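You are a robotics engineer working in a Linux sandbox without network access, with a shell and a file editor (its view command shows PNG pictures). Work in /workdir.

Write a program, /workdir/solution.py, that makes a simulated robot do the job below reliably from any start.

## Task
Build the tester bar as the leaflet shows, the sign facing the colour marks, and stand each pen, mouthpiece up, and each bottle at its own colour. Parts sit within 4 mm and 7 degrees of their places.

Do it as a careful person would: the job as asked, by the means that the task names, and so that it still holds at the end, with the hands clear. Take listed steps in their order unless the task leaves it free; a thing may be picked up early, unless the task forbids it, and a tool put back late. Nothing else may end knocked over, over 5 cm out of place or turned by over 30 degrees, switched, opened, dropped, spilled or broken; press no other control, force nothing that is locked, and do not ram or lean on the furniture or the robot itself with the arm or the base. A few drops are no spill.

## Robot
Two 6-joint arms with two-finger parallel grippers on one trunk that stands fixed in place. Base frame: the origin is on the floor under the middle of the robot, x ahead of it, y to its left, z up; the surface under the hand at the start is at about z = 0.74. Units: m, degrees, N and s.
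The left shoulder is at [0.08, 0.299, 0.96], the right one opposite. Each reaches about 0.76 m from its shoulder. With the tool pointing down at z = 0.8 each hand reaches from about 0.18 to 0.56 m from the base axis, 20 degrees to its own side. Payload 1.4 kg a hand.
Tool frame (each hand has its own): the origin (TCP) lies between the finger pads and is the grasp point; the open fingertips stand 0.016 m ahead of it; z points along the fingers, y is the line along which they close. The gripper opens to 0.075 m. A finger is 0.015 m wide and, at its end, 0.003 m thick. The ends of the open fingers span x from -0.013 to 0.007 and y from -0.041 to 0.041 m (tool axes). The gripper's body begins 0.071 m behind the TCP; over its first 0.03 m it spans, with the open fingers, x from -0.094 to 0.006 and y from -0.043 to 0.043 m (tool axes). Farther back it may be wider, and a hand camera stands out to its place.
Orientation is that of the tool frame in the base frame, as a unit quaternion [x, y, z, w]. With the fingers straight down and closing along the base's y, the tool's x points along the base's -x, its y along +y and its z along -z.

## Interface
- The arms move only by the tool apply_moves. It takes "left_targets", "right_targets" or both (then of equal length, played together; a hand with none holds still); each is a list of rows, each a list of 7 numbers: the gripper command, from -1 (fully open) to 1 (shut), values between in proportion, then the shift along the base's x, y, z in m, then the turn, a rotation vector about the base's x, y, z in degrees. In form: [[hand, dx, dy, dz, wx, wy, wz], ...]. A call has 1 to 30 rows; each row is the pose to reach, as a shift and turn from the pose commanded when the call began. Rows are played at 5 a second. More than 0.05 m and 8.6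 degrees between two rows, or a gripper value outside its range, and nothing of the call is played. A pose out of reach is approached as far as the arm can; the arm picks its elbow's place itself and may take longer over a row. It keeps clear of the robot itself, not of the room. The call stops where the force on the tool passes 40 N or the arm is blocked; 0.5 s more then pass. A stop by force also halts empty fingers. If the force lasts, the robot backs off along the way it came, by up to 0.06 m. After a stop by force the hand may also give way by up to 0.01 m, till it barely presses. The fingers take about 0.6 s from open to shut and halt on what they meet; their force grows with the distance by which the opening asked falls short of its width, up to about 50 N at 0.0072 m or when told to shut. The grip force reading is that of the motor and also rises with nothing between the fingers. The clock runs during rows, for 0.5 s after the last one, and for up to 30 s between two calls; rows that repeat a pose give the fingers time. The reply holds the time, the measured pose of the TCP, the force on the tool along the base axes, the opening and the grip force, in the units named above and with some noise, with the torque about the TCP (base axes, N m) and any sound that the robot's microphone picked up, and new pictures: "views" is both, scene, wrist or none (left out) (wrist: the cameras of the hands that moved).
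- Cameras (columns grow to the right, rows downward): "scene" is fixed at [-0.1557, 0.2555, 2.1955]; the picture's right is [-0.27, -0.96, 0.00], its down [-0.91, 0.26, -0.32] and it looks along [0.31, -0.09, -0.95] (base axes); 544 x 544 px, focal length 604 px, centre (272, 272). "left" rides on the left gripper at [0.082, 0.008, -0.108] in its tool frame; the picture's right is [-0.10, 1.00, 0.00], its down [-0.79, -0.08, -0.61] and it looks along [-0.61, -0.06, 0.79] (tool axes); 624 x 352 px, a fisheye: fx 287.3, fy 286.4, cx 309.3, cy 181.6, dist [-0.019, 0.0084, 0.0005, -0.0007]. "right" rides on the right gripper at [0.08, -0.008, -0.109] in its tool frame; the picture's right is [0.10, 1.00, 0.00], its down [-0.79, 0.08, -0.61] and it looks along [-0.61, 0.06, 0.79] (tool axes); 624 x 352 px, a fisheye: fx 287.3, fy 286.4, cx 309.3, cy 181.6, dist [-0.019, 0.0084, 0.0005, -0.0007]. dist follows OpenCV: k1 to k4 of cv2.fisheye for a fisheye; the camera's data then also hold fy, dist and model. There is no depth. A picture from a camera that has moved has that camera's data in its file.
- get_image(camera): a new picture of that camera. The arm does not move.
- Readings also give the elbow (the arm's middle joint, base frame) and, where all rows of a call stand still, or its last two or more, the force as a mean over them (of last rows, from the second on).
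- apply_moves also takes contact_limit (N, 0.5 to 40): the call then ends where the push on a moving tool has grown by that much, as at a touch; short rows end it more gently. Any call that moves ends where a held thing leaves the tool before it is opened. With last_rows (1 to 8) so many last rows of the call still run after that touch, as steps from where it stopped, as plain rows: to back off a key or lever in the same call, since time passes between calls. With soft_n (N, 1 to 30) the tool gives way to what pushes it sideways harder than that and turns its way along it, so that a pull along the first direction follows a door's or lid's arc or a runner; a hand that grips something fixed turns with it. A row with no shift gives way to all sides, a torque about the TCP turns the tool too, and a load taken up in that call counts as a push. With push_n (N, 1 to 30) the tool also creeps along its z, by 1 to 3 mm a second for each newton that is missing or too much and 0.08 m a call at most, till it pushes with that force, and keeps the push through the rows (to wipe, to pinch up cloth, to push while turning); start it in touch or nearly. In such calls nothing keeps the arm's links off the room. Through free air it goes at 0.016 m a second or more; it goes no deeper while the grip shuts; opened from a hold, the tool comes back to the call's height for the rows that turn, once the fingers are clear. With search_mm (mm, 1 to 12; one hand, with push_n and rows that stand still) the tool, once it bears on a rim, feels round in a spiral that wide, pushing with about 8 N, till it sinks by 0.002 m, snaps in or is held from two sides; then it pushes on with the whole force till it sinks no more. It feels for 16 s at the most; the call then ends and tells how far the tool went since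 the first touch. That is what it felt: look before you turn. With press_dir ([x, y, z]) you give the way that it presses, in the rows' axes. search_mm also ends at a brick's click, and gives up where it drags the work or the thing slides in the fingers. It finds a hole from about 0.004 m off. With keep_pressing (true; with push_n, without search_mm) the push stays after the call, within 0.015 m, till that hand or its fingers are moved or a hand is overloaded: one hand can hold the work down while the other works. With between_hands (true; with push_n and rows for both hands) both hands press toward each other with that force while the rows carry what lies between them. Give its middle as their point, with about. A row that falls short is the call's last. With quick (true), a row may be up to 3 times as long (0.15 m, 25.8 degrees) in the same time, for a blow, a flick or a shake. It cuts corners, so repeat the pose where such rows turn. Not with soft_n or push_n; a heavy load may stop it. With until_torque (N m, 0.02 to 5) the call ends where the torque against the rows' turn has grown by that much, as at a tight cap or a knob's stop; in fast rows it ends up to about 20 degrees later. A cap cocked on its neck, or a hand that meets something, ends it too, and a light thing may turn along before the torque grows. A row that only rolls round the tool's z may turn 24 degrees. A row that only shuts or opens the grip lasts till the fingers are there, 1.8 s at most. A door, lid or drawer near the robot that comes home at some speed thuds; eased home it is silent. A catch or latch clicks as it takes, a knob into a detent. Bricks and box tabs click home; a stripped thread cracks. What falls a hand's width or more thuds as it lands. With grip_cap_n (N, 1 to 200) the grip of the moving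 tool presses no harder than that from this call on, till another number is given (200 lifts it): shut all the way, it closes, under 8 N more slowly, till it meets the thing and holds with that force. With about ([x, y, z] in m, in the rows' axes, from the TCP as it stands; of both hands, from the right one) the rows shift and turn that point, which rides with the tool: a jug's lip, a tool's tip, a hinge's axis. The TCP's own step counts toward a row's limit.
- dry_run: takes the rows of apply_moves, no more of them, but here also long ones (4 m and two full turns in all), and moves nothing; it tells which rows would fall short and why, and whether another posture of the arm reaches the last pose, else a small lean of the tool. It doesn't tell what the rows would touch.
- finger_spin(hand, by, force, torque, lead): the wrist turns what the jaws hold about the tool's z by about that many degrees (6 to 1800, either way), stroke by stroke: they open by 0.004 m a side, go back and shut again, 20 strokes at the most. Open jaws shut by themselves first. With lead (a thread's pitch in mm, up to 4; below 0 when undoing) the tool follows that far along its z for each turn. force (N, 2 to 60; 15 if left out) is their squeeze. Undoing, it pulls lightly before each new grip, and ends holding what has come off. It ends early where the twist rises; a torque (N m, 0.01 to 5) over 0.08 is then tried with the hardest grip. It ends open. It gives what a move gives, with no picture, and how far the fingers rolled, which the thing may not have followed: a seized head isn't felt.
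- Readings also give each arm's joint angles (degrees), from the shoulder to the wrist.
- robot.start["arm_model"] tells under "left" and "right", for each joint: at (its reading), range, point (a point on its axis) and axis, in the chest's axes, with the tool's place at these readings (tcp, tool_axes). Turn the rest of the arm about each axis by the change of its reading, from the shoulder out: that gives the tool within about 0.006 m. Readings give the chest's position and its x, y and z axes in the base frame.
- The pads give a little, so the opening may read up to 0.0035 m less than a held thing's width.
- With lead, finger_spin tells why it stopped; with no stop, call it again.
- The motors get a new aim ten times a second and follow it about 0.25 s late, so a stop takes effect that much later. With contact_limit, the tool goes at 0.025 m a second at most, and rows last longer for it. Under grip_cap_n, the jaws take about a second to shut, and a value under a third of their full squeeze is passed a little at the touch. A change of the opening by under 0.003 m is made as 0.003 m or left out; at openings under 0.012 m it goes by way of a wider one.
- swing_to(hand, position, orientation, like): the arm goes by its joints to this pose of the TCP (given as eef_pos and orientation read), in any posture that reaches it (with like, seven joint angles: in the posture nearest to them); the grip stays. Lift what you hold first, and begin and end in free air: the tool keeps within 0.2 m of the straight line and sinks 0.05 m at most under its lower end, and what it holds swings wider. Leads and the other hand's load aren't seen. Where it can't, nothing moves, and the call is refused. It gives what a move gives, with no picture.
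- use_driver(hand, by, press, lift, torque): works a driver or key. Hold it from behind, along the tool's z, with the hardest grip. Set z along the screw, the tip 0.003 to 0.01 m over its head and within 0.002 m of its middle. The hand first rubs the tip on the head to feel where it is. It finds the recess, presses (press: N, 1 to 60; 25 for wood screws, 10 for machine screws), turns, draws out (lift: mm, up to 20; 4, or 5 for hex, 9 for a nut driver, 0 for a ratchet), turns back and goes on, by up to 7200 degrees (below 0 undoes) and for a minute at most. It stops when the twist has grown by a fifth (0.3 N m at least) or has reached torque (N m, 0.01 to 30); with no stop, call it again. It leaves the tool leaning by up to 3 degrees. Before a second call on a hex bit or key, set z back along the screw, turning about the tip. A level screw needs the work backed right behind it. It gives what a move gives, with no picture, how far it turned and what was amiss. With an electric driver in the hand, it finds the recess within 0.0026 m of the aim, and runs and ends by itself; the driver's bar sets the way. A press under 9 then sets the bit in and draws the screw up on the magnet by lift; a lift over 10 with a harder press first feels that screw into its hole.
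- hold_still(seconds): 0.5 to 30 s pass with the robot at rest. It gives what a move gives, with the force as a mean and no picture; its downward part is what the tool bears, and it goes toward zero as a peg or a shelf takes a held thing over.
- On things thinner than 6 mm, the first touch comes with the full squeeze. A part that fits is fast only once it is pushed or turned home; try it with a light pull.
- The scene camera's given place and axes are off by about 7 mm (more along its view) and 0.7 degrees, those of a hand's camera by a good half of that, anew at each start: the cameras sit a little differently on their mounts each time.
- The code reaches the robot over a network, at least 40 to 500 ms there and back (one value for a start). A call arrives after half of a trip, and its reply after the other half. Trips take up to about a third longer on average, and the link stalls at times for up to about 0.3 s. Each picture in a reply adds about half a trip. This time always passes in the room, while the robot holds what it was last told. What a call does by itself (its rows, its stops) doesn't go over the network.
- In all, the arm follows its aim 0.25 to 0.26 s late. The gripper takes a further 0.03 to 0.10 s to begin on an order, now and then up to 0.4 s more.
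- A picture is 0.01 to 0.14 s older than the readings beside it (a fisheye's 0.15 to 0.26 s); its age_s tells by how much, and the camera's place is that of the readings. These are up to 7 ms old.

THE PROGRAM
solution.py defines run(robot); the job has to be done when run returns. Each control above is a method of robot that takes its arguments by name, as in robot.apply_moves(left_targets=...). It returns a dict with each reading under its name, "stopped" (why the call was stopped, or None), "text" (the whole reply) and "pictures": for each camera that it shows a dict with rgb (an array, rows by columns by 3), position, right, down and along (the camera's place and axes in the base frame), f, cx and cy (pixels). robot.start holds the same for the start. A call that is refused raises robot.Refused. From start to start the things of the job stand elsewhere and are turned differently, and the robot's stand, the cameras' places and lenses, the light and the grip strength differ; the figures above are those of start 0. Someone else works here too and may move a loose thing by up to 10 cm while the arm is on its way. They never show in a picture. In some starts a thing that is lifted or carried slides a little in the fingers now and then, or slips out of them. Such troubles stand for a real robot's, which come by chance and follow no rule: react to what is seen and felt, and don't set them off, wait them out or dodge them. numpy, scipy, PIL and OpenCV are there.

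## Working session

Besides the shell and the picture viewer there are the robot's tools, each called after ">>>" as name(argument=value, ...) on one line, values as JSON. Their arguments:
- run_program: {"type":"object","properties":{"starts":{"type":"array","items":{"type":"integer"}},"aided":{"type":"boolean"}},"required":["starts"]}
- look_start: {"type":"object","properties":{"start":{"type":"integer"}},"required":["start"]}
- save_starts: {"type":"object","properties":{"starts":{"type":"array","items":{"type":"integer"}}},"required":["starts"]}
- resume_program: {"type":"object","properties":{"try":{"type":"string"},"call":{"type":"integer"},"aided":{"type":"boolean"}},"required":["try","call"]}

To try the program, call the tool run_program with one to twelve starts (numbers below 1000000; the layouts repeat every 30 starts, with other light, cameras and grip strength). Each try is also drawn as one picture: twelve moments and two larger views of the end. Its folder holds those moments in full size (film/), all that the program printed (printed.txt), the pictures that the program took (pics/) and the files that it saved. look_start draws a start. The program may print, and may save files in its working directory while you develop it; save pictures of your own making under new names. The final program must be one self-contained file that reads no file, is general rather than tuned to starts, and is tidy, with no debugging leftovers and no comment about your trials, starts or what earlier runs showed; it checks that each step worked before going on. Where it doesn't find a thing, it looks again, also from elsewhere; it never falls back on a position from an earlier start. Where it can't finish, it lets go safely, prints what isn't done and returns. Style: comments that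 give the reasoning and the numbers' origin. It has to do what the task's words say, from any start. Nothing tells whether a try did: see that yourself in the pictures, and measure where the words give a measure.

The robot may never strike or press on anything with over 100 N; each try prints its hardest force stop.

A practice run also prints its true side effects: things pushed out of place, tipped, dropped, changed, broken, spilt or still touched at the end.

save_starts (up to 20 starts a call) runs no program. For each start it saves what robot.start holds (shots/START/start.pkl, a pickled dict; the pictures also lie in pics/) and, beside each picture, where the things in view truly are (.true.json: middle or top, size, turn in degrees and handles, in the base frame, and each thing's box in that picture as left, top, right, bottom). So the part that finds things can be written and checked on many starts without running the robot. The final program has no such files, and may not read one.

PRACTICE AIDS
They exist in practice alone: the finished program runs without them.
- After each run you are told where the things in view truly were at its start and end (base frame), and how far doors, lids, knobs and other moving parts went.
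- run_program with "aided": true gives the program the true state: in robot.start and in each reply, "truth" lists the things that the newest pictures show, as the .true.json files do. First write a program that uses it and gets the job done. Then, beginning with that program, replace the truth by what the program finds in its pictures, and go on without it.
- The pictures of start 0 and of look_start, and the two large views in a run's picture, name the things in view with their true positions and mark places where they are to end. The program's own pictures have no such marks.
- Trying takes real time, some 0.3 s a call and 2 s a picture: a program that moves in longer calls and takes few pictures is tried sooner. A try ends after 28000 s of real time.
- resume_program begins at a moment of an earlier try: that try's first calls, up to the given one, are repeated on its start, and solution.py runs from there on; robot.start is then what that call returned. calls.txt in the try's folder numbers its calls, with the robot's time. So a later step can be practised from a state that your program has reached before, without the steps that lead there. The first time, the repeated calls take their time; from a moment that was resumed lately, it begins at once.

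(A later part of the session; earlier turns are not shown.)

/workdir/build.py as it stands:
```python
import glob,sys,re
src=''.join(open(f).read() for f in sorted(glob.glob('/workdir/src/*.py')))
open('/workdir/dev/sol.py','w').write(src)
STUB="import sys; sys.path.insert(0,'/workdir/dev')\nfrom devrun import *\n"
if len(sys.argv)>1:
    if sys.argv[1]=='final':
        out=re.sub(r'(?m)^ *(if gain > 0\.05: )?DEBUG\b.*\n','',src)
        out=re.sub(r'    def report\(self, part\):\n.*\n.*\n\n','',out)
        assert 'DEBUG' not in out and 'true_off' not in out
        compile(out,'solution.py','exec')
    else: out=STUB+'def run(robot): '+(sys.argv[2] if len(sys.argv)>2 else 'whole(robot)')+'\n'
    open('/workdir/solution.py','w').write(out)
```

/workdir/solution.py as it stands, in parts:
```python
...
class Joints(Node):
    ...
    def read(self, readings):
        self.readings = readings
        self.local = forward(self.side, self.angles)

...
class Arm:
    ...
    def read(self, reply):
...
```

```bash
cd /workdir && python3 build.py final && wc solution.py && python3 -m py_compile solution.py && sed -n 1,420p solution.py
```

```text
  2275  15095 121555 solution.py
"""Builds the tester bar as its leaflet shows: side panels, shelf, sign, then the pens and bottles by colour.

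The arms' readings are off by more than the parts' play, and the cameras give no depth. So every thing has a
model of its shape, and one filter fits these models and the robot's own errors to the edges in the pictures.
The base is first slid to where the hands reach all its holes. Each part is looked at before it is taken, is
lowered into its seat while the other hand's camera watches, and is checked once it has been let go.
"""
import collections
import contextlib
import functools
import itertools

import cv2
import numpy as np
from scipy.optimize import linear_sum_assignment
from scipy.sparse import coo_matrix
from scipy.sparse.csgraph import dijkstra
from scipy.spatial import ConvexHull
from scipy.spatial.distance import cdist
from scipy.spatial.transform import Rotation

MM = 0.001
DEG = np.pi / 180
TABLE_Z = 0.74  # given with the robot's data; refined from the pictures
SIDES = {"left": 1, "right": -1}


class Trouble(Exception):
    """A step did not work and cannot be retried from where it stands."""


# ---------------------------------------------------------------- poses (4 x 4 matrices)

def pose(rotation=np.eye(3), position=(0, 0, 0)):
    T = np.eye(4)
    T[:3, :3], T[:3, 3] = rotation, position
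    return T


def shift(x=0.0, y=0.0, z=0.0):
    return pose(position=(x, y, z))


def turn(axis, degrees):
    i, j = {"x": (1, 2), "y": (2, 0), "z": (0, 1)}[axis]
    T = np.eye(4)
    T[i, i] = T[j, j] = np.cos(degrees * DEG)
    T[j, i] = np.sin(degrees * DEG)
    T[i, j] = -T[j, i]
    return T


def flat(x, y, yaw, z=0.0):
    return shift(x, y, z) @ turn("z", yaw)


def inverse(T):
    return pose(T[:3, :3].T, -T[:3, :3].T @ T[:3, 3])


def apply(T, points):
    return np.asarray(points) @ T[:3, :3].T + T[:3, 3]


def nudge(step):
    """Pose from a shift (m) and a rotation vector (rad)."""
    return pose(cv2.Rodrigues(np.array(step[3:], float))[0], step[:3])


def rotation_vector(T):
    return Rotation.from_matrix(T[:3, :3]).as_rotvec()


def blend(A, B, part):
    """The pose that part of the way along the straight line from A to B."""
    rotation = nudge(np.r_[0, 0, 0, rotation_vector(B @ inverse(A)) * part]) @ A
    return pose(rotation[:3, :3], A[:3, 3] + (B[:3, 3] - A[:3, 3]) * part)


def apart(A, B):
    """Distance (m) and angle (degrees) between two poses."""
    cosine = (np.sum(A[:3, :3] * B[:3, :3]) - 1) / 2
    return np.linalg.norm(A[:3, 3] - B[:3, 3]), np.arccos(np.clip(cosine, -1, 1)) / DEG


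def yaw_of(T):
    return np.arctan2(T[1, 0], T[0, 0]) / DEG


def tilt_of(T):
    return np.arccos(np.clip(T[2, 2], -1, 1)) / DEG


def wrap(degrees):
    return (degrees + 180) % 360 - 180


def first(items):
    return items[0]


def unit(vectors):
    return vectors / (np.linalg.norm(vectors, axis=-1, keepdims=True) + 1e-12)


DOWN = pose(np.diag([-1.0, 1.0, -1.0]))  # fingers straight down, closing along y


def hand(position, yaw=0.0, pitch=0.0, roll=0.0):
    """Tool pose whose fingers lean from straight down by pitch, toward the heading yaw."""
    return shift(*position) @ turn("z", yaw) @ turn("y", -pitch) @ turn("x", roll) @ DOWN


# ---------------------------------------------------------------- the arm's kinematics

# Link lengths and joint ranges are those of robot.start["arm_model"], turned into the posture
# with the upper arm upright, the forearm level and the tool down. The third of the seven
# joint readings belongs to no joint and is left out.
SHOULDER = np.array([0.06, 0.3, 0.96])
SHOULDER_OFFSET, UPPER_ARM, FOREARM, WRIST_LINK = 0.02, 0.264, (0.245, 0.06), 0.0741
WRIST_IN_TOOL = np.array([-0.044, 0.0, -0.1663])
# The elbow is straight at 14 degrees; near there a millimetre takes degrees, so 26 counts as its limit.
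JOINT_MIN = np.array([-148.0, -88, 26, -88, 2, -118])
JOINT_MAX = np.array([173.0, 118, 175, 88, 178, 118])
STRETCH = np.array([0, 0, 10, 0, 0, 0])  # how far it may go beyond that


def shoulder(side):
    return SHOULDER * [1, SIDES[side], 1]


def heading(side, point):
    """Direction (degrees) in which the arm's first axis sees a point."""
    away = np.asarray(point)[:2] - shoulder(side)[:2]
    return np.arctan2(away[1], away[0]) / DEG


def link_frames(side, q):
    """Frames of the six joints and of the tool."""
    s = SIDES[side]
    steps = [shift(*shoulder(side)) @ turn("z", -s * q[0]),
             shift(SHOULDER_OFFSET) @ turn("y", q[1]),
             shift(z=UPPER_ARM) @ turn("y", q[2] - 90),
             shift(FOREARM[0], 0, FOREARM[1]) @ turn("y", q[3] - 90),
             shift(z=-WRIST_LINK) @ turn("x", s * (q[4] - 90)),
             turn("z", s * q[5]),
             DOWN @ shift(*-WRIST_IN_TOOL)]
    return list(itertools.accumulate(steps, np.matmul))


def forward(side, q):
    return link_frames(side, q)[-1]


def joint_twists(side, q):
    """Per radian of each joint (columns): the velocity at the origin and the spin."""
    s, frames = SIDES[side], link_frames(side, q)
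    axes = np.array([sign * F[:3, k] for F, (sign, k) in
                     zip(frames, [(-s, 2), (1, 1), (1, 1), (1, 1), (s, 0), (s, 2)])])
    origins = np.array([F[:3, 3] for F in frames[:6]])
    return np.hstack([np.cross(origins, axes), axes]).T


def solve_joints(side, T):
    """Joint angles (elbow up) for a tool pose or an array of them; out of reach, those of the stretched arm."""
    s, R = SIDES[side], T[..., :3, :3]
    x, y, z = np.moveaxis(R @ WRIST_IN_TOOL + T[..., :3, 3] - shoulder(side), -1, 0)
    azimuth = np.arctan2(y, x)
    (xx, xy, xz), (yx, yy, yz), (_, _, zz) = np.moveaxis(R @ DOWN[:3, :3], (-2, -1), (0, 1))
    cos, sin = np.cos(azimuth), np.sin(azimuth)
    pitch = np.arctan2(cos * xz + sin * yz, zz)
    out, up = np.hypot(x, y) - SHOULDER_OFFSET + WRIST_LINK * np.sin(pitch), z + WRIST_LINK * np.cos(pitch)
    forearm = np.hypot(*FOREARM)
    bend = np.arccos(np.clip((out ** 2 + up ** 2 - UPPER_ARM ** 2 - forearm ** 2) / (2 * UPPER_ARM * forearm), -1, 1))
    lean = np.arctan2(out, up) - np.arctan2(forearm * np.sin(bend), UPPER_ARM + forearm * np.cos(bend))
    elbow = bend + np.arctan2(FOREARM[1], FOREARM[0])
    return np.stack([-s * azimuth, lean, elbow, np.pi + pitch - lean - elbow,
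                     np.pi / 2 - s * np.arcsin(np.clip(cos * yz - sin * xz, -1, 1)),
                     s * np.arctan2(cos * yx - sin * xx, cos * yy - sin * xy)], -1) / DEG


def joint_room(q):
    """Degrees to the nearest joint limit."""
    return np.minimum(q - JOINT_MIN, JOINT_MAX - q).min(-1)


def strain(q):
    """Cost of a posture: it grows near the joints' limits, and a little as the wrist turns aside."""
    room = joint_room(q)
    cost = (np.maximum(16 - room, 0) / 10) ** 2 + ((q[..., 4] - 90) / 60) ** 2 + (q[..., 5] / 200) ** 2
    return np.where(room > 2, cost, np.inf)


def tool_jacobian(side, q, point):
    """Velocity of a point on the tool and its spin, per radian of each joint."""
    twists = joint_twists(side, q)
    return np.vstack([twists[:3] + np.cross(twists[3:].T, point).T, twists[3:]])



# ---------------------------------------------------------------- the things, as convex solids

# Sizes are in mm, measured from the hand cameras' pictures. Colours are typical RGB values;
# only their ratios are used, so the light and the camera's cast do not matter.
TABLE = (170, 182, 155)
WOOD, BLOCK, HOLE, SLOT = (205, 155, 100), (165, 118, 72), (115, 80, 48), (60, 42, 26)
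DARK, WHITE, SILVER, IVORY = (52, 52, 54), (228, 224, 216), (180, 178, 168), (205, 195, 170)
COLOURS = {"brown": (112, 72, 50), "green": (50, 145, 95), "yellow": (240, 210, 85),
           "red": (170, 52, 58), "blue": (58, 88, 160)}  # in the leaflet's order
UNREAD = (115, 105, 90)  # stands for a colour that has not been read yet

BASE_HEIGHT = 21.5
PITCH = 40.0  # from hole to hole
PEN_ROW, BOTTLE_ROW = 9.8, -32.4
SLOT_X, SLOT_Y = 112.0, 21.9
PANEL_BODY, TAB_TOP, PANEL_TOP = 62.0, 74.5, 88.0
TAB_Y, FORK_Y = -12.0, 22.0
PEN_RADIUS, PEN_LENGTH = 7.0, 128.0
BOTTLE_RADIUS, BOTTLE_HEIGHT = 11.0, 62.0
SIGN_HEIGHT, NOTCH = 88.0, 8.0


class Solid:
    """A convex piece of one colour, with sample points along its edges."""

    def __init__(self, corners, colour, print_only=False, role=None, edges=True, glossy=False):
        corners = np.array(corners, float) * MM
        self.colour, self.print_only, self.role, self.glossy = colour, print_only, role, glossy
        hull = ConvexHull(corners)
        _, first, face = np.unique(hull.equations.round(5) + 0.0, axis=0, return_index=True, return_inverse=True)
        self.normals, self.offsets = hull.equations[first, :3], -hull.equations[first, 3]
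        self.corners = corners[hull.vertices]
        self.centre = (corners.min(0) + corners.max(0)) / 2
        self.radius = np.linalg.norm(corners - self.centre, axis=1).max()
        samples = []  # point, step along the edge, the two faces' normals
        for i, k in itertools.product(range(len(face) if edges else 0), range(3)):
            j = hull.neighbors[i, k]
            if i < j and face[i] != face[j]:
                a, b = corners[np.delete(hull.simplices[i], k)]
                n = int(np.ceil(np.linalg.norm(b - a) / (1.5 * MM)))
                samples += [[a + (b - a) * (m + 0.5) / n, (b - a) / n, self.normals[face[i]], self.normals[face[j]]]
                            for m in range(n)]
        self.samples = np.reshape(samples, (-1, 4, 3))

    def distance(self, points):
        """Signed distance of points from the surface (a little too short off the corners)."""
        return (points @ self.normals.T - self.offsets).max(-1)


def box(x, y, z, colour, **options):
    return Solid(list(itertools.product(x, y, z)), colour, **options)


def ring(radius, z, x=0.0, y=0.0):
    angles = np.arange(20) * 18 * DEG  # 20 corners, 0.6 % out, straddle the true circle
    return [(x + 1.006 * radius * np.cos(a), y + 1.006 * radius * np.sin(a), z) for a in angles]


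def drum(radius, z, colour, x=0.0, y=0.0, **options):
    return Solid(ring(radius, z[0], x, y) + ring(radius, z[1], x, y), colour, **options)


def span(middle, half):
    return middle - half, middle + half


def printed(z):
    """Holes and prints are drawn as patches that stand a hair proud of their face."""
    return z - 1.5, z + 0.03


def base_shape():
    """Origin in the middle of the top; the colour marks lie toward -y."""
    solids = [box(span(0, 130), span(0, 60), (-BASE_HEIGHT, 0), WOOD)]
    for k, name in enumerate(COLOURS):
        x = (k - 2) * PITCH
        solids += [drum(7.4, printed(0), HOLE, x, PEN_ROW, print_only=True),
                   drum(11.3, printed(0), HOLE, x, BOTTLE_ROW, print_only=True),
                   box(span(x, 16), (-58.5, -47.7), printed(0), COLOURS[name], print_only=True)]
    return solids + [box(span(x, 3.1), span(SLOT_Y, 30.3), printed(0), SLOT, print_only=True)
                     for x in (-SLOT_X, SLOT_X)]


def panel_shape():
    """Origin in the middle of the foot; the fork lies toward +y."""
    def tongue(middle, half, top):
        rings = [(PANEL_BODY - 2, 0), (top - 1.5, 0), (top, 0.8)]  # chamfered tip
        return Solid([(x, y, z) for z, cut in rings for x in span(0, 3 - cut) for y in span(middle, half - cut)],
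                     DARK, glossy=True)
    return [box(span(0, 3), span(0, 30), (0, PANEL_BODY), DARK, glossy=True), tongue(TAB_Y, 8, TAB_TOP),
            tongue(FORK_Y - 5.25, 2.75, PANEL_TOP), tongue(FORK_Y + 5.25, 2.75, PANEL_TOP)]


def shelf_shape():
    """Origin in the middle of the underside."""
    gap = (95, 90, 75)
    return ([box(span(0, 124), span(0, 21), (0, 6), WHITE)]
            + [drum(7.5, printed(6), gap, k * PITCH, print_only=True) for k in range(-2, 3)]
            + [box(span(x, 3.4), span(0, 8.4), printed(6), gap, print_only=True) for x in (-SLOT_X, SLOT_X)])


def sign_shape():
    """Origin in the middle of the lower edge; the print faces -y."""
    face = (200, 197, 190)
    solids = [box(span(0, 124), span(0, 2), (NOTCH, SIGN_HEIGHT), face)]
    solids += [box(x, span(0, 2), (0, NOTCH + 1), face) for x in ((-124, -115.5), (-108.5, 108.5), (115.5, 124))]
    return solids + [box(span((k - 2) * PITCH, 17), (-2.03, -0.5), (29.5, 53.5), colour, print_only=True)
                     for k, colour in enumerate(COLOURS.values())]


def pen_shape():
    """Origin in the middle of the foot."""
    bands = [(0, 3, SILVER), (3, 58.5, UNREAD), (58.5, 73.8, SILVER), (73.8, 106, UNREAD), (106, 112, SILVER)]
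    return ([drum(PEN_RADIUS - 0.3, (low, high), colour, role=0 if colour is UNREAD else None) for low, high, colour in bands]
            + [drum(4.2, (112, PEN_LENGTH - 0.7), (35, 35, 35))])


def bottle_shape(colour):
    """Origin in the middle of the foot."""
    radius = BOTTLE_RADIUS - 0.1  # round things darken toward their outline and so look a little thinner
    return [drum(radius, (0.4, 3.6), IVORY), drum(radius, (3.6, 36), colour, role=0),
            Solid(ring(radius, 36) + ring(radius, 39.8) + ring(7.9, 42.1), IVORY),
            Solid(ring(7.6, 42.1) + ring(7.3, BOTTLE_HEIGHT - 3) + ring(5, BOTTLE_HEIGHT - 0.3), colour, role=0)]


def block_shape(length, width, height):
    return [box(span(0, length / 2), span(0, width / 2), (0, height), BLOCK)]


def rest_shape():
    return [box(span(x, 6), span(0, 30), (0, 14), BLOCK) for x in (-60, 60)] + [box(span(0, 80), span(0, 8), (0, 4), BLOCK)]


def leaflet_shape():
    """An A3 board that leans back by 31 degrees. Origin on the table, under its lower edge."""
    def patch(x, up, slope, colour, depth=(-0.1, 1)):
        corners = [(a, b, c + slope * (a - x[0])) for a in x for b in depth for c in up]
        return Solid(apply(shift(z=4) @ turn("x", -31), corners), colour, print_only=depth[0] < 0, edges=False)
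    ink, pale, grey = (110, 108, 102), (180, 160, 130), (135, 127, 115)
    prints = [((-195, -26), (269, 289), 0, grey), ((-186, -112), (182, 207), -0.29, (135, 108, 72)),
              ((123, 191), (207, 228), -0.29, ink), ((-176, -120), (64, 93), -0.29, grey),
              ((-82, -12), (49, 84), -0.29, grey), ((14, 92), (47, 102), -0.29, (105, 95, 78)),
              ((106, 196), (40, 81), 0, (138, 124, 102))]  # the title and the darker drawings
    prints += [(span(x, 37), span(up, 12), -0.29, pale) for x, up in ((-49, 181), (51, 185), (151, 174), (-149, 49), (-49, 49))]
    prints += [(span(x, 6), span(up, 11), 0, ink) for x, up in  # the steps' numbers
               ((-192, 251), (-91, 251), (9, 251), (109, 251), (-192, 121), (-91, 121))]
    return [patch(span(0, 210), (0, 297), 0, (215, 212, 200), (0, 4))] + [patch(*args) for args in prints]


# The finger's sections from its tip back: tool z, the span in tool x, the thickness.
FINGER = [(16, -6, 6.5, 2.7), (-1, -19, 7.5, 3.6), (-30, -40, 8, 13.5), (-42, -58, 9, 21), (-54, -90, 10, 25),
          (-66, -92, 10, 26)]


def finger_shape(sign):
    """Origin on the gripping face; the finger's back lies toward sign * y."""
    def section(z, low, high, thick):
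        return [(x, sign * y, z) for x in (low, high) for y in (0, thick)]
    return [Solid(section(*a) + section(*b), DARK, edges=b[0] >= -30) for a, b in zip(FINGER, FINGER[1:])]


def palm_shape():
    """The gripper's body and the two motors behind it, in the tool's frame."""
    return [box((-94, 8), span(0, 46), (-100, -66), DARK, edges=False), drum(30, (-195, -100), DARK, -44, edges=False)]


def link_shapes():
    """The upper arm and the forearm, in the frames of their joints."""
    return [box(span(0, 45), span(0, 45), (-50, 310), DARK, edges=False), box((-45, 285), span(0, 40), (20, 100), WHITE, edges=False)]


def skin(solids, spacing):
    """Points on the surfaces of solids, some mm apart, for telling clearances."""
    points = []
    for solid in solids:
        for a, b, c in () if solid.print_only else solid.corners[ConvexHull(solid.corners).simplices]:
            n = int(max(np.linalg.norm([b - a, c - a, c - b], axis=1)) / (0.7 * spacing * MM)) + 1
            points += [a + (b - a) * i / n + (c - a) * j / n for i in range(n + 1) for j in range(n + 1 - i)]
    points = np.vstack([solid.corners for solid in solids] + [points])
    return points[np.unique(np.round(points / (spacing * MM)), axis=0, return_index=True)[1]]


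# ---------------------------------------------------------------- pictures

def sample(image, pixels):
    """Bilinear look-up of any number of pixel positions."""
    points = pixels.reshape(-1, 2).astype(np.float32)
    grid = np.vstack([points, np.zeros((1024 - len(points) % 1024, 2), np.float32)]).reshape(-1, 1024, 2)
    values = cv2.remap(image, grid, None, cv2.INTER_LINEAR).reshape(-1, *image.shape[2:])
    return values[:len(points)].reshape(*pixels.shape[:-1], *image.shape[2:])


def tones(rgb):
    """Log brightness and two log colour ratios: gain and cast only add a constant to each.

    Shade changes brightness far more than hue, so the ratios count for more."""
    mix = np.array([[0.3, 0.3, 0.3], [1.4, -1.4, 0.0], [0.5, 0.5, -1.0]], np.float32)
    return np.log(np.asarray(rgb, np.float32) + 15) @ mix.T


class Picture:
    """One picture, with its lens and the node of the camera that took it."""

    def __init__(self, data, camera):
        self.camera, self.rgb = camera, np.asarray(data["rgb"])
        self.focal = np.array([data["f"], data.get("fy", data["f"])])
        self.middle, self.dist = np.array([data["cx"], data["cy"]]), data.get("dist")
        self.smooth = cv2.GaussianBlur(self.rgb.astype(np.float32), (0, 0), 0.7)  # takes the grain off
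        self.usable = np.zeros(self.rgb.shape[:2], np.float32)
        self.usable[3:-3, 3:-3] = 1
        if self.dist is not None:  # the fisheye's image circle ends some 305 px from its middle
            rows, columns = np.indices(self.usable.shape)
            self.usable[np.hypot(columns - self.middle[0], rows - self.middle[1]) > 1.03 * self.focal[0]] = 0

    def stretch(self, angle):
        return 1 + angle ** 2 * np.polyval(self.dist[::-1], angle ** 2)

    def project(self, points):
        """Pixels of points that are given in the camera's frame."""
        if self.dist is None:
```

```bash
cd /workdir && sed -n 420,900p solution.py
```

```text
        if self.dist is None:
            return points[..., :2] / np.maximum(points[..., 2:], MM) * self.focal + self.middle
        across = np.hypot(points[..., 0], points[..., 1]) + 1e-12
        angle = np.arctan2(across, points[..., 2])
        return points[..., :2] * (angle * self.stretch(angle) / across)[..., None] * self.focal + self.middle

    def pixels(self, points):
        return self.project(apply(inverse(self.camera.world), points))

    def rays(self, pixels):
        """Directions of the pixels' rays in the base frame."""
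        xy = (pixels - self.middle) / self.focal
        rays = unit(np.c_[xy, np.ones(len(xy))])
        if self.dist is not None:
            angle = radius = np.linalg.norm(xy, axis=1)
            for _ in range(4):
                angle = radius / self.stretch(angle)
            rays = np.c_[unit(xy) * np.sin(angle)[:, None], np.cos(angle)]
        return rays @ self.camera.world[:3, :3].T


def camera_pose(data):
    u, _, v = np.linalg.svd(np.array([data["right"], data["down"], data["along"]]).T)
    return pose(u @ v, data["position"])


# ---------------------------------------------------------------- what the program believes

def frame_twists(T):
    """Shifts along and turns about a frame's axes, as columns of velocity at the origin and spin."""
    x, y, z = T[:3, 3]
    twists = np.zeros((6, 6))
    twists[:3, :3] = twists[3:, 3:] = T[:3, :3]
    twists[:3, 3:] = np.array([[0, -z, y], [z, 0, -x], [-y, x, 0]]) @ T[:3, :3]
    return twists


class Node:
    """A frame that hangs on a parent frame, with or without a shape."""

    def __init__(self, name, parent=None, local=np.eye(4), solids=()):
        self.name, self.parent, self.local, self.solids = name, parent, local, list(solids)
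        self.slots = None  # where its six unknowns sit in the filter, if it has any
        self.colour, self.lost, self.fallen = None, False, False
        if solids:
            self.corners = np.vstack([s.corners for s in solids])
            self.centre = (self.corners.min(0) + self.corners.max(0)) / 2
            self.radius = np.linalg.norm(self.corners - self.centre, axis=1).max()
            self.samples = np.vstack([s.samples for s in solids])
            self.hull = Solid(self.corners / MM, None, edges=False)

    @property
    def world(self):
        return self.local if self.parent is None else self.parent.world @ self.local

    @property
    def middle(self):
        return apply(self.world, self.centre)

    def skin(self):
        return skin([self.hull], 9)

    def lineage(self):
        return [self] + (self.parent.lineage() if self.parent else [])

    def twists(self):
        """How each unknown moves the frame."""
        return frame_twists(self.world)

    def get(self):
        return self.local

    def put(self, saved, step):
        self.local = saved if step is None else saved @ nudge(step)

    def paint(self, name, role=0):
        self.colour = name
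        for solid in self.solids:
            if solid.role == role:
                solid.colour = COLOURS[name]


class Joints(Node):
    """The tool's frame: the joints' readings plus an unknown lasting offset and an unknown play."""

    def __init__(self, side):
        self.side, self.readings, self.errors = side, np.zeros(6), np.zeros(12)
        super().__init__(side + " tool")

    @property
    def offsets(self):
        return (self.errors[:6] + self.errors[6:]) / DEG

    @property
    def angles(self):
        return self.readings + self.offsets

    def read(self, readings):
        self.readings = readings
        self.local = forward(self.side, self.angles)

    def twists(self):
        return np.tile(joint_twists(self.side, self.angles), 2)

    def get(self):
        return self.errors

    def put(self, saved, step):
        self.errors = saved if step is None else saved + step
        self.read(self.readings)


def spread(mm, degrees):
    return np.r_[np.broadcast_to(mm, 3) * MM, np.broadcast_to(degrees, 3) * DEG]


def cast(bodies, origin, rays):
    """For each ray the distance, the body's index (or -1) and the shaded colour of its first hit."""
    depth, owner = np.full(len(rays), np.inf), np.full(len(rays), -1)
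    colour = np.tile(np.array(TABLE, float), (len(rays), 1))

    def through(directions, centre, radius):
        return directions @ centre >= np.sqrt(max(centre @ centre - radius ** 2, 0)) - 1e9 * (centre @ centre < radius ** 2)

    for index, body in enumerate(bodies):
        T = body.world
        near = np.flatnonzero(through(rays, apply(T, body.centre) - origin, body.radius))
        start, directions = apply(inverse(T), origin), rays[near] @ T[:3, :3]
        for solid in body.solids if len(near) else ():
            inside = through(directions, solid.centre - start, solid.radius)
            slope = directions[inside] @ solid.normals.T + 1e-12
            crossing = (solid.offsets - solid.normals @ start) / slope
            entries = np.where(slope < 0, crossing, -np.inf)
            entry, which = entries.max(1), near[inside]
            hit = (entry > 0) & (entry < np.where(slope > 0, crossing, np.inf).min(1)) & (entry < depth[which])
            upward = solid.normals[entries[hit].argmax(1)] @ T[2, :3]
            depth[which[hit]], owner[which[hit]] = entry[hit], index
            colour[which[hit]] = np.outer(0.8 + 0.2 * upward, solid.colour)  # the light comes from above
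            if solid.glossy:  # Schlick's rule for the share that a smooth face mirrors
                mirrored = (1 + slope[hit, entries[hit].argmax(1), None]) ** 5
                colour[which[hit]] += mirrored * (TABLE - colour[which[hit]])
    return depth, owner, colour


class Edges:
    """The points of the bodies' edges that a picture should show, and the contrast to expect there."""

    def __init__(self, picture, bodies, wanted):
        eye, parts = picture.camera.world[:3, 3], []
        for index, body in enumerate(bodies):
            if body not in wanted or not len(body.samples):
                continue
            T = body.world
            point, step, one, other = body.samples.transpose(1, 0, 2)
            toward = unit(apply(inverse(T), eye) - point)
            facing = np.sort([np.sum(one * toward, 1), np.sum(other * toward, 1)], 0)
            # Outlines and sharp creases count, but not the far edge of a face so aslant that it mirrors the room.
            keep = np.where(np.sum(one * other, 1) < 0.5, facing[1] > 0.2, (facing[0] <= 0) & (facing[1] > 0))
            pixel = picture.pixels(apply(T, point))
            along = picture.pixels(apply(T, point + step)) - pixel
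            # Thin them out evenly to one in 4 px, as nearer ones would tell the same.
            keep &= np.arange(len(point)) * 0.618034 % 1 < np.linalg.norm(along, axis=1) / 4
            keep &= sample(picture.usable, pixel) > 0.99
            parts.append(np.c_[np.full(keep.sum(), index), point[keep], apply(T, point[keep]), pixel[keep], unit(along[keep])])
        data = np.vstack([np.zeros((0, 11))] + parts)
        pixel, along = data[:, 7:9], data[:, 9:11]
        across = along[:, ::-1] * [-1, 1]
        # Rays on the edge and to both sides of it tell whether it is hidden and what borders it.
        rays = picture.rays(np.vstack([pixel + k * across for k in (0, -1.3, 1.3, -4, 4)]))
        depth, owner, colour = (a.reshape(5, len(data), *a.shape[1:]) for a in cast(bodies, eye, rays))
        distance = np.linalg.norm(data[:, 4:7] - eye, axis=1)
        contrast = colour[2] - colour[1]
        keep = (depth[0] > distance - 0.7 * MM) & (np.linalg.norm(contrast, axis=1) > 22)
        keep &= ~((owner[1:] != data[:, 0]) & (depth[1:] < distance - 12 * MM)).any(0)  # too near a nearer outline
        self.bodies, self.owner, self.points = bodies, data[keep, 0].astype(int), data[keep, 1:4]
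        self.along, self.across, self.contrast = along[keep], across[keep], unit(contrast[keep])
        self.worth = np.minimum(np.linalg.norm(contrast[keep], axis=1) / 80, 1) ** 2  # faint edges often drown in shade

    def world(self):
        poses = np.array([body.world for body in self.bodies])[self.owner]
        return np.einsum("nij,nj->ni", poses[:, :3, :3], self.points) + poses[:, :3, 3]

    def measure(self, picture, reach):
        """Where the picture shows each point's edge, up to reach px across it, and whether it does."""
        pixel = picture.pixels(self.world())
        steps = np.arange(-reach - 1, reach + 1.01, 0.5)
        line = pixel[:, None] + steps[:, None] * self.across[:, None]
        profile = sum(sample(picture.smooth, line + k * self.along[:, None]) for k in (-1, 0, 1)) / 3
        slope = profile[:, 2:] - profile[:, :-2]
        strength = np.linalg.norm(slope, axis=2)
        fitting = np.einsum("nsc,nc->ns", slope, self.contrast) > 0.1 * strength
        # Grain makes slopes of up to about 3 levels a pixel; beyond 20, more is no surer.
        middle = strength[:, 1:-1]
        peaks = (middle >= strength[:, 2:]) & (middle > strength[:, :-2]) & (middle > 3.5) & fitting[:, 1:-1]
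        merit = peaks * np.minimum(middle, 20) * np.exp(-(steps[2:-2] / reach) ** 2)
        best, rows = merit.argmax(1), np.arange(len(pixel))
        before, at, after = (strength[rows, best + k] for k in range(3))
        offset = steps[best + 2] + 0.25 * (before - after) / np.minimum(before - 2 * at + after, -1e-6)
        return pixel + offset[:, None] * self.across, merit.max(1) > 0


class Template:
    """How some bodies and a rim round them should look in a picture: points with their tones."""

    def __init__(self, picture, family, others=(), rays=350):
        eye = picture.camera.world[:3, 3]
        corners = np.vstack([apply(body.world, body.corners) for body in family])
        pixels = picture.pixels(corners)
        low, high = np.clip([pixels.min(0), pixels.max(0)], -60, np.add(picture.usable.shape[::-1], 60))
        area = min(ConvexHull(pixels, qhull_options="QJ").volume, np.prod(high - low))
        self.step = step = max(0.8, np.sqrt(area / rays))
        grid = np.stack(np.meshgrid(*[np.arange(a - 4 * step, b + 4 * step, step) for a, b in zip(low, high)]), -1)
        directions = picture.rays(grid.reshape(-1, 2))
        depth, owner, colour = cast([*family, *others], eye, directions)
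        own = (owner >= 0) & (owner < len(family))
        keep = cv2.dilate(own.reshape(grid.shape[:2]).astype(np.uint8), np.ones((7, 7))).ravel() > 0
        depth = np.where(own, depth, np.median(depth[own]) if own.any() else 1)
        self.picture, self.points = picture, (eye + directions * depth[:, None])[keep]
        self.tones = cv2.GaussianBlur(tones(colour).reshape(*grid.shape[:2], 3), (0, 0), 0.6).reshape(-1, 3)[keep]

    def scores(self, image, usable, shifts, spins=None):
        """For each small move of the bodies, the share of their contrast that the picture bears out."""
        if not len(self.points):
            return np.zeros(len(shifts))
        view = inverse(self.picture.camera.world)
        points = apply(view, self.points).astype(np.float32)
        if spins is not None:
            middle = points.mean(0)
            turns = Rotation.from_rotvec(spins @ view[:3, :3].T).as_matrix().astype(np.float32)
            points = (points - middle) @ turns.transpose(0, 2, 1) + middle
        where = self.picture.project(points + (shifts @ view[:3, :3].T).astype(np.float32)[:, None])
        seen, weight = sample(image, where), sample(usable, where)
        total = weight.sum(1) + 1e-6
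        weighted = seen * weight[..., None]
        seen_mean, own_mean = weighted.sum(1) / total[:, None], weight @ self.tones / total[:, None]
        both = weighted.reshape(len(seen), -1) @ self.tones.ravel() / total - np.sum(seen_mean * own_mean, 1)
        seen_power = np.einsum("mnc,mnc->m", weighted, seen) / total - np.sum(seen_mean ** 2, 1)
        own_power = weight @ np.sum(self.tones ** 2, 1) / total - np.sum(own_mean ** 2, 1)
        in_view = np.minimum(1, weight.mean(1) / 0.5)  # half of the thing is enough to know it by
        return 2 * both / (seen_power + own_power + 1e-3) * in_view


def uncovered(picture, bodies):
    """Mask of the usable pixels that none of these bodies covers."""
    height, width = picture.usable.shape
    pixels = np.stack(np.meshgrid(np.arange(1.5, width, 4), np.arange(1.5, height, 4)), -1)
    _, owner, _ = cast(bodies, picture.camera.world[:3, 3], picture.rays(pixels.reshape(-1, 2)))
    free = (owner < 0).astype(np.float32).reshape(pixels.shape[:2])
    return picture.usable * cv2.resize(free, (width, height), interpolation=cv2.INTER_NEAREST)


def tint(picture, bodies, body, role):
    """How many pixels show a body's coloured patches, and their median tones."""
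    patches = [solid for solid in body.solids if solid.role == role]
    corners = picture.pixels(apply(body.world, np.vstack([solid.corners for solid in patches])))
    pixels = np.stack(np.meshgrid(*np.linspace(corners.min(0), corners.max(0), 24).T), -1).reshape(-1, 2)
    colour = patches[0].colour
    for solid in patches:
        solid.colour = (0, 0, 0)  # black marks the patch's pixels in the rendering
    shown = ~cast(bodies, picture.camera.world[:3, 3], picture.rays(pixels))[2].any(1)
    for solid in patches:
        solid.colour = colour
    shown &= sample(picture.usable, pixels) > 0.99
    area = shown.mean() * np.ptp(corners, axis=0).prod()
    return area, np.median(tones(sample(picture.smooth, pixels[shown])), 0) if shown.any() else None


def name_colours(tints):
    """The colours' names for five tints; as each occurs once, their common cast can be taken off."""
    known = tones(list(COLOURS.values()))
    cost = np.linalg.norm((tints - np.mean(tints, 0))[:, None] - (known - known.mean(0)), axis=2)
    return [list(COLOURS)[k] for k in linear_sum_assignment(cost ** 2)[1]]


SHOWN = 0.55  # a thing in its place shows 0.7 or more of its edges; by chance some 0.3 are met


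class Belief:
    """All frames with one joint covariance: an iterated Kalman filter fed by edges in pictures.

    The same picture thus places the things and calibrates the arm and the camera's mount."""

    def __init__(self):
        self.nodes, self.covariance = [], np.zeros((0, 0))
        self.random = np.random.default_rng(0)

    def add(self, node, sigma=None):
        self.nodes.append(node)
        if sigma is not None:
            node.slots = len(self.covariance) + np.arange(len(sigma))
            self.covariance = np.pad(self.covariance, (0, len(sigma)))
            self.forget(node.slots, sigma)
        return node

    def forget(self, slots, sigma):
        self.covariance[slots, :] = self.covariance[:, slots] = 0
        self.covariance[slots, slots] = np.square(sigma)

    def loosen(self, node, sigma, frame=None):
        """Allow for an unseen move of a node, along its own axes or those of another frame."""
        moves = np.linalg.solve(node.twists(), frame_twists(node.world if frame is None else frame)) * sigma
        self.covariance[np.ix_(node.slots, node.slots)] += moves @ moves.T

    def hang(self, node, parent, world, sigma):
        """Put a node at a new place, on a new parent."""
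        node.parent, node.local = parent, inverse(parent.world) @ world
        self.forget(node.slots, sigma)

    def fade(self, slots, keep, sigma):
        """Let some unknowns become independent of their past, in part."""
        self.covariance[slots, :] *= keep[:, None]
        self.covariance[:, slots] *= keep
        self.covariance[slots, slots] += (1 - keep ** 2) * sigma ** 2

    def twists(self, node, other):
        """How the unknowns move one node as seen from another."""
        H = np.zeros((6, len(self.covariance)))
        for sign, frames in ((1, node.lineage()), (-1, other.lineage())):
            for frame in frames:
                if frame.slots is not None:
                    H[:, frame.slots] += sign * frame.twists()
        return H

    def bodies(self):
        """The things whose places are known, and the hands."""
        return [node for node in self.nodes if node.solids and not any(n.lost for n in node.lineage())]

    def family(self, root):
        """A thing and all that hangs on it."""
        return [root] + [node for node in self.nodes if node.solids and root in node.lineage()[1:] and not node.lost]

    def save(self):
        return {node: node.get() for node in self.nodes if node.slots is not None}

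    def restore(self, saved, step=None):
        for node, value in saved.items():
            node.put(value, None if step is None else step[node.slots])

    def snapshot(self):
        return self.save(), self.covariance.copy()

    def recall(self, snapshot):
        self.restore(snapshot[0])
        self.covariance = snapshot[1].copy()

    def jacobian(self, picture, edges):
        """The edge points' pixels, and how the unknowns move them across their edges."""
        points = edges.world()
        pixel = picture.pixels(points)
        gradient = np.stack([np.sum((picture.pixels(points + 1e-5 * e) - pixel) * edges.across, 1) / 1e-5
                             for e in np.eye(3)], 1)
        wrench = np.c_[gradient, np.cross(points, gradient)]
        J = np.zeros((len(points), len(self.covariance)))
        for index in np.unique(edges.owner):
            own = edges.owner == index
            J[own] = wrench[own] @ self.twists(edges.bodies[index], picture.camera)
        return pixel, J

    def fit(self, picture, wanted, step=None):
        """Try fitting bodies to a picture's edges, beginning with a step of the unknowns.

        Returns the share of edges that the picture shows (of each body, and of all under None),
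        and the step and covariance that accept would take."""
        bodies, saved = self.bodies(), self.save()
        step, covariance = np.zeros(len(self.covariance)) if step is None else step, self.covariance
        self.restore(saved, step)
        shares, sums = dict.fromkeys([None, *wanted], 0.0), {}
        for reaches in ((5, 3), (2,), (1.5,)):
            edges = Edges(picture, bodies, wanted)
            if len(edges.owner) < 12:
                break
            for reach in reaches:
                targets, found = edges.measure(picture, reach)
                for _ in range(2):
                    # Neighbouring points share their errors, so each counts as if it were 1 px unsure,
                    # and misses of more than a third of the reach count for little.
                    pixel, J = self.jacobian(picture, edges)
                    miss = np.sum((targets - pixel) * edges.across, 1)
                    weight = found * edges.worth / (1 + (3 * miss / reach) ** 2)
                    information = J.T @ (J * weight[:, None])
                    covariance = np.linalg.solve(np.eye(len(step)) + self.covariance @ information, self.covariance)
                    step = covariance @ (J.T @ (weight * (miss + J @ step)))
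                    self.restore(saved, step)
            close = found & (np.abs(np.sum((targets - picture.pixels(edges.world())) * edges.across, 1)) < 1)
            for body in wanted:
                own = edges.owner == bodies.index(body)
                sums[body] = close[own] @ edges.worth[own], edges.worth[own].sum()
                shares[body] = np.divide(*sums[body]) if own.sum() >= 12 else np.nan
            shares[None] = np.divide(*np.sum(list(sums.values()), 0))
            wanted = [body for body in wanted if shares[body] >= SHOWN - 0.15]  # misfits are not to pull any more
            if not wanted:
                break
        self.restore(saved)
        return shares, step, (covariance + covariance.T) / 2

    def accept(self, step, covariance):
        self.restore(self.save(), step)
        self.covariance = covariance

    def align(self, picture, root, hands):
        """The step of the unknowns, within their uncertainty, that best lines a thing up with a picture.

        Edges are only found within 5 px; this cross-entropy search over tones closes larger gaps."""
        family = self.family(root)
        others = [body for body in self.bodies() if body not in family + hands]
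        template = Template(picture, family, others, 600)
        if not len(template.points):
            return None
        usable = uncovered(picture, [body for body in hands if body not in family])
        middle = template.points.mean(0)
        H = frame_twists(shift(*-middle)) @ self.twists(root, picture.camera)
        variance, axes = np.linalg.eigh(H @ self.covariance @ H.T)
        sigma = np.sqrt(np.maximum(variance, 1e-12))
        mean, scatter, image = np.zeros(6), 2 * np.eye(6), tones(picture.smooth)
        per_metre = picture.focal[0] / np.linalg.norm(middle - picture.camera.world[:3, 3])
        for count in (800, 300, 200, 200, 150, 150, 150):
            draws = self.random.multivariate_normal(mean, scatter, count)
            moves = (draws * sigma) @ axes.T
            blur = np.clip(0.2 * per_metre * moves[:, :3].std(0).max(), 0.5 * template.step, 2 * template.step)
            scores = template.scores(cv2.GaussianBlur(image, (0, 0), blur), usable, moves[:, :3], moves[:, 3:])
            best = draws[np.argsort(0.002 * np.sum(draws ** 2, 1) - scores)[:20]]
            mean, scatter = best[:10].mean(0), 0.9 * np.cov(best.T) + 0.15 * scatter
        return self.covariance @ H.T @ axes @ (mean / sigma)

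    def vote(self, picture, root, move, hands):
        """How clearly (-1 to 1) a picture speaks for a thing's being moved, by the pixels that the move would change."""
        kept, family, bodies = root.local, self.family(root), self.bodies()
        corners = np.vstack([apply(body.world, body.corners) for body in family])
        pixels = picture.pixels(np.vstack([corners, apply(root.world @ move @ inverse(root.world), corners)]))
        bounds = np.clip([pixels.min(0), pixels.max(0)], 0, picture.usable.shape[::-1])
        pixels = np.stack(np.meshgrid(*np.linspace(*bounds, 60).T), -1).reshape(-1, 2)
        usable, own, expected = sample(picture.usable, pixels) > 0.99, True, []
        for root.local in (kept @ move, kept):
            _, owner, colour = cast(bodies, picture.camera.world[:3, 3], picture.rays(pixels))
            usable &= ~np.isin(owner, [bodies.index(body) for body in hands])
            own &= np.isin(owner, [bodies.index(body) for body in family])
            expected.append(tones(colour))
        telling = np.linalg.norm(expected[0] - expected[1], axis=1) > 0.25  # more than shade does
        misses = tones(sample(picture.smooth, pixels)) - np.array(expected)
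        if not (usable & own & ~telling).any():
            return 0.0
        misses -= np.median(misses[0, usable & own & ~telling], 0)  # the camera's gain and cast
        moved, unmoved = np.linalg.norm(misses[:, usable & telling], axis=2)
        return np.sign(unmoved - moved).sum() / (len(moved) + 40)  # a few pixels make no clear vote

    def search(self, picture, root, middle, reach, yaws, count=1):
        """The places within reach of middle where the picture looks most like a thing on the table, turned by one of yaws.

        Returns (score, pose) pairs, best first."""
        kept, family = root.local, self.family(root)
        start = shift(*-root.middle[:2]) @ root.world
        size = np.ptp(np.vstack([apply(inverse(root.world) @ body.world, body.corners) for body in family]), axis=0)
        distance = np.linalg.norm(np.r_[middle, TABLE_Z] - picture.camera.world[:3, 3])
        pixel = distance / picture.focal[0]
        grid = np.clip(np.sort(size)[1] / 7, 1.3 * pixel, 12 * MM)
        rays = 330 if root.name == "leaflet" else 120  # its print has the more detail
        others = [body for body in self.bodies() if body not in family]
        usable = uncovered(picture, others)
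        # A template holds as long as the line of sight changes by no more than some 7 degrees.
        counts = np.ceil(np.array(reach) / (0.12 * distance)).astype(int)
        half = reach / counts
        tiles = itertools.product(*[m + h * np.arange(1 - n, n, 2) for m, h, n in zip(middle, half, counts)])

        def scan(image, centre, yaw, half, grid, rays):
            world = flat(*centre, yaw) @ start
            root.local = inverse(root.parent.world) @ world
            moves = np.array([(x, y, 0) for x in np.arange(-half[0], half[0] + grid / 2, grid)
                              for y in np.arange(-half[1], half[1] + grid / 2, grid)])
            scores = Template(picture, family, rays=rays).scores(image, usable, moves)
            feet = np.r_[centre, TABLE_Z + 6 * MM] + moves
            for body in others:  # two things cannot stand on one spot
                if body.parent is root.parent:
                    scores[body.hull.distance(apply(inverse(body.world), feet)) < 6 * MM] = 0
            return scores.max(), shift(*moves[scores.argmax()]) @ world, yaw

        fine = tones(picture.smooth)
        coarse = cv2.GaussianBlur(fine, (0, 0), 0.4 * grid / pixel)
        found = [scan(coarse, np.array(tile), yaw, half, grid, rays) for tile in tiles for yaw in yaws]
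        turns = np.linspace(-0.5, 0.5, 5) * (yaws[1] - yaws[0]) if len(yaws) > 1 else [0]
        results = [max((scan(fine, apply(world, root.centre)[:2], yaw + k, (grid, grid), grid / 4, 3.3 * rays) for k in turns),
```

```bash
cd /workdir && cat > dev/unused.py <<'E'
import ast,re,collections
s=open('/workdir/solution.py').read(); t=ast.parse(s)
defs=collections.defaultdict(list); uses=collections.Counter()
for n in ast.walk(t):
    if isinstance(n,(ast.FunctionDef,ast.ClassDef)): defs[n.name].append(n.lineno)
    elif isinstance(n,ast.Name):
        if isinstance(n.ctx,ast.Store): defs[n.id].append(n.lineno)
        else: uses[n.id]+=1
    elif isinstance(n,ast.Attribute):
        if isinstance(n.ctx,ast.Store): defs[n.attr].append(n.lineno)
        else: uses[n.attr]+=1
    elif isinstance(n,ast.alias): defs[n.asname or n.name].append(0)
for k,v in defs.items():
    if not uses[k] and not k.startswith('_'): print('unused',k,v)
# per function
for f in ast.walk(t):
    if isinstance(f,ast.FunctionDef):
        st={n.id for n in ast.walk(f) if isinstance(n,ast.Name) and isinstance(n.ctx,ast.Store)}|{a.arg for a in f.args.args}
        ld={n.id for n in ast.walk(f) if isinstance(n,ast.Name) and isinstance(n.ctx,ast.Load)}
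        u=[x for x in st-ld if x not in('_','self')]
        if u: print('local unused',f.name,f.lineno,u)
for i,l in enumerate(s.split('\n'),1):
    if len(l)>130: print('long',i,len(l))
print([m.start() for m in re.finditer(r'\n\n\n\n',s)])
E
python3 dev/unused.py; grep -n "role\|note(" solution.py | head -40
```

```text
unused run [2268]
local unused try_at 1429 ['shares']
long 369 134
long 1181 132
long 1339 135
long 1449 132
long 1483 131
long 1486 134
long 1507 131
long 1532 136
long 1560 143
long 1677 136
long 1734 134
long 2111 137
long 2246 137
[7114]
226:    def __init__(self, corners, colour, print_only=False, role=None, edges=True, glossy=False):
228:        self.colour, self.print_only, self.role, self.glossy = colour, print_only, role, glossy
314:    return ([drum(PEN_RADIUS - 0.3, (low, high), colour, role=0 if colour is UNREAD else None) for low, high, colour in bands]
321:    return [drum(radius, (0.4, 3.6), IVORY), drum(radius, (3.6, 36), colour, role=0),
323:            Solid(ring(7.6, 42.1) + ring(7.3, BOTTLE_HEIGHT - 3) + ring(5, BOTTLE_HEIGHT - 0.3), colour, role=0)]
496:    def paint(self, name, role=0):
499:            if solid.role == role:
672:def tint(picture, bodies, body, role):
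674:    patches = [solid for solid in body.solids if solid.role == role]
```

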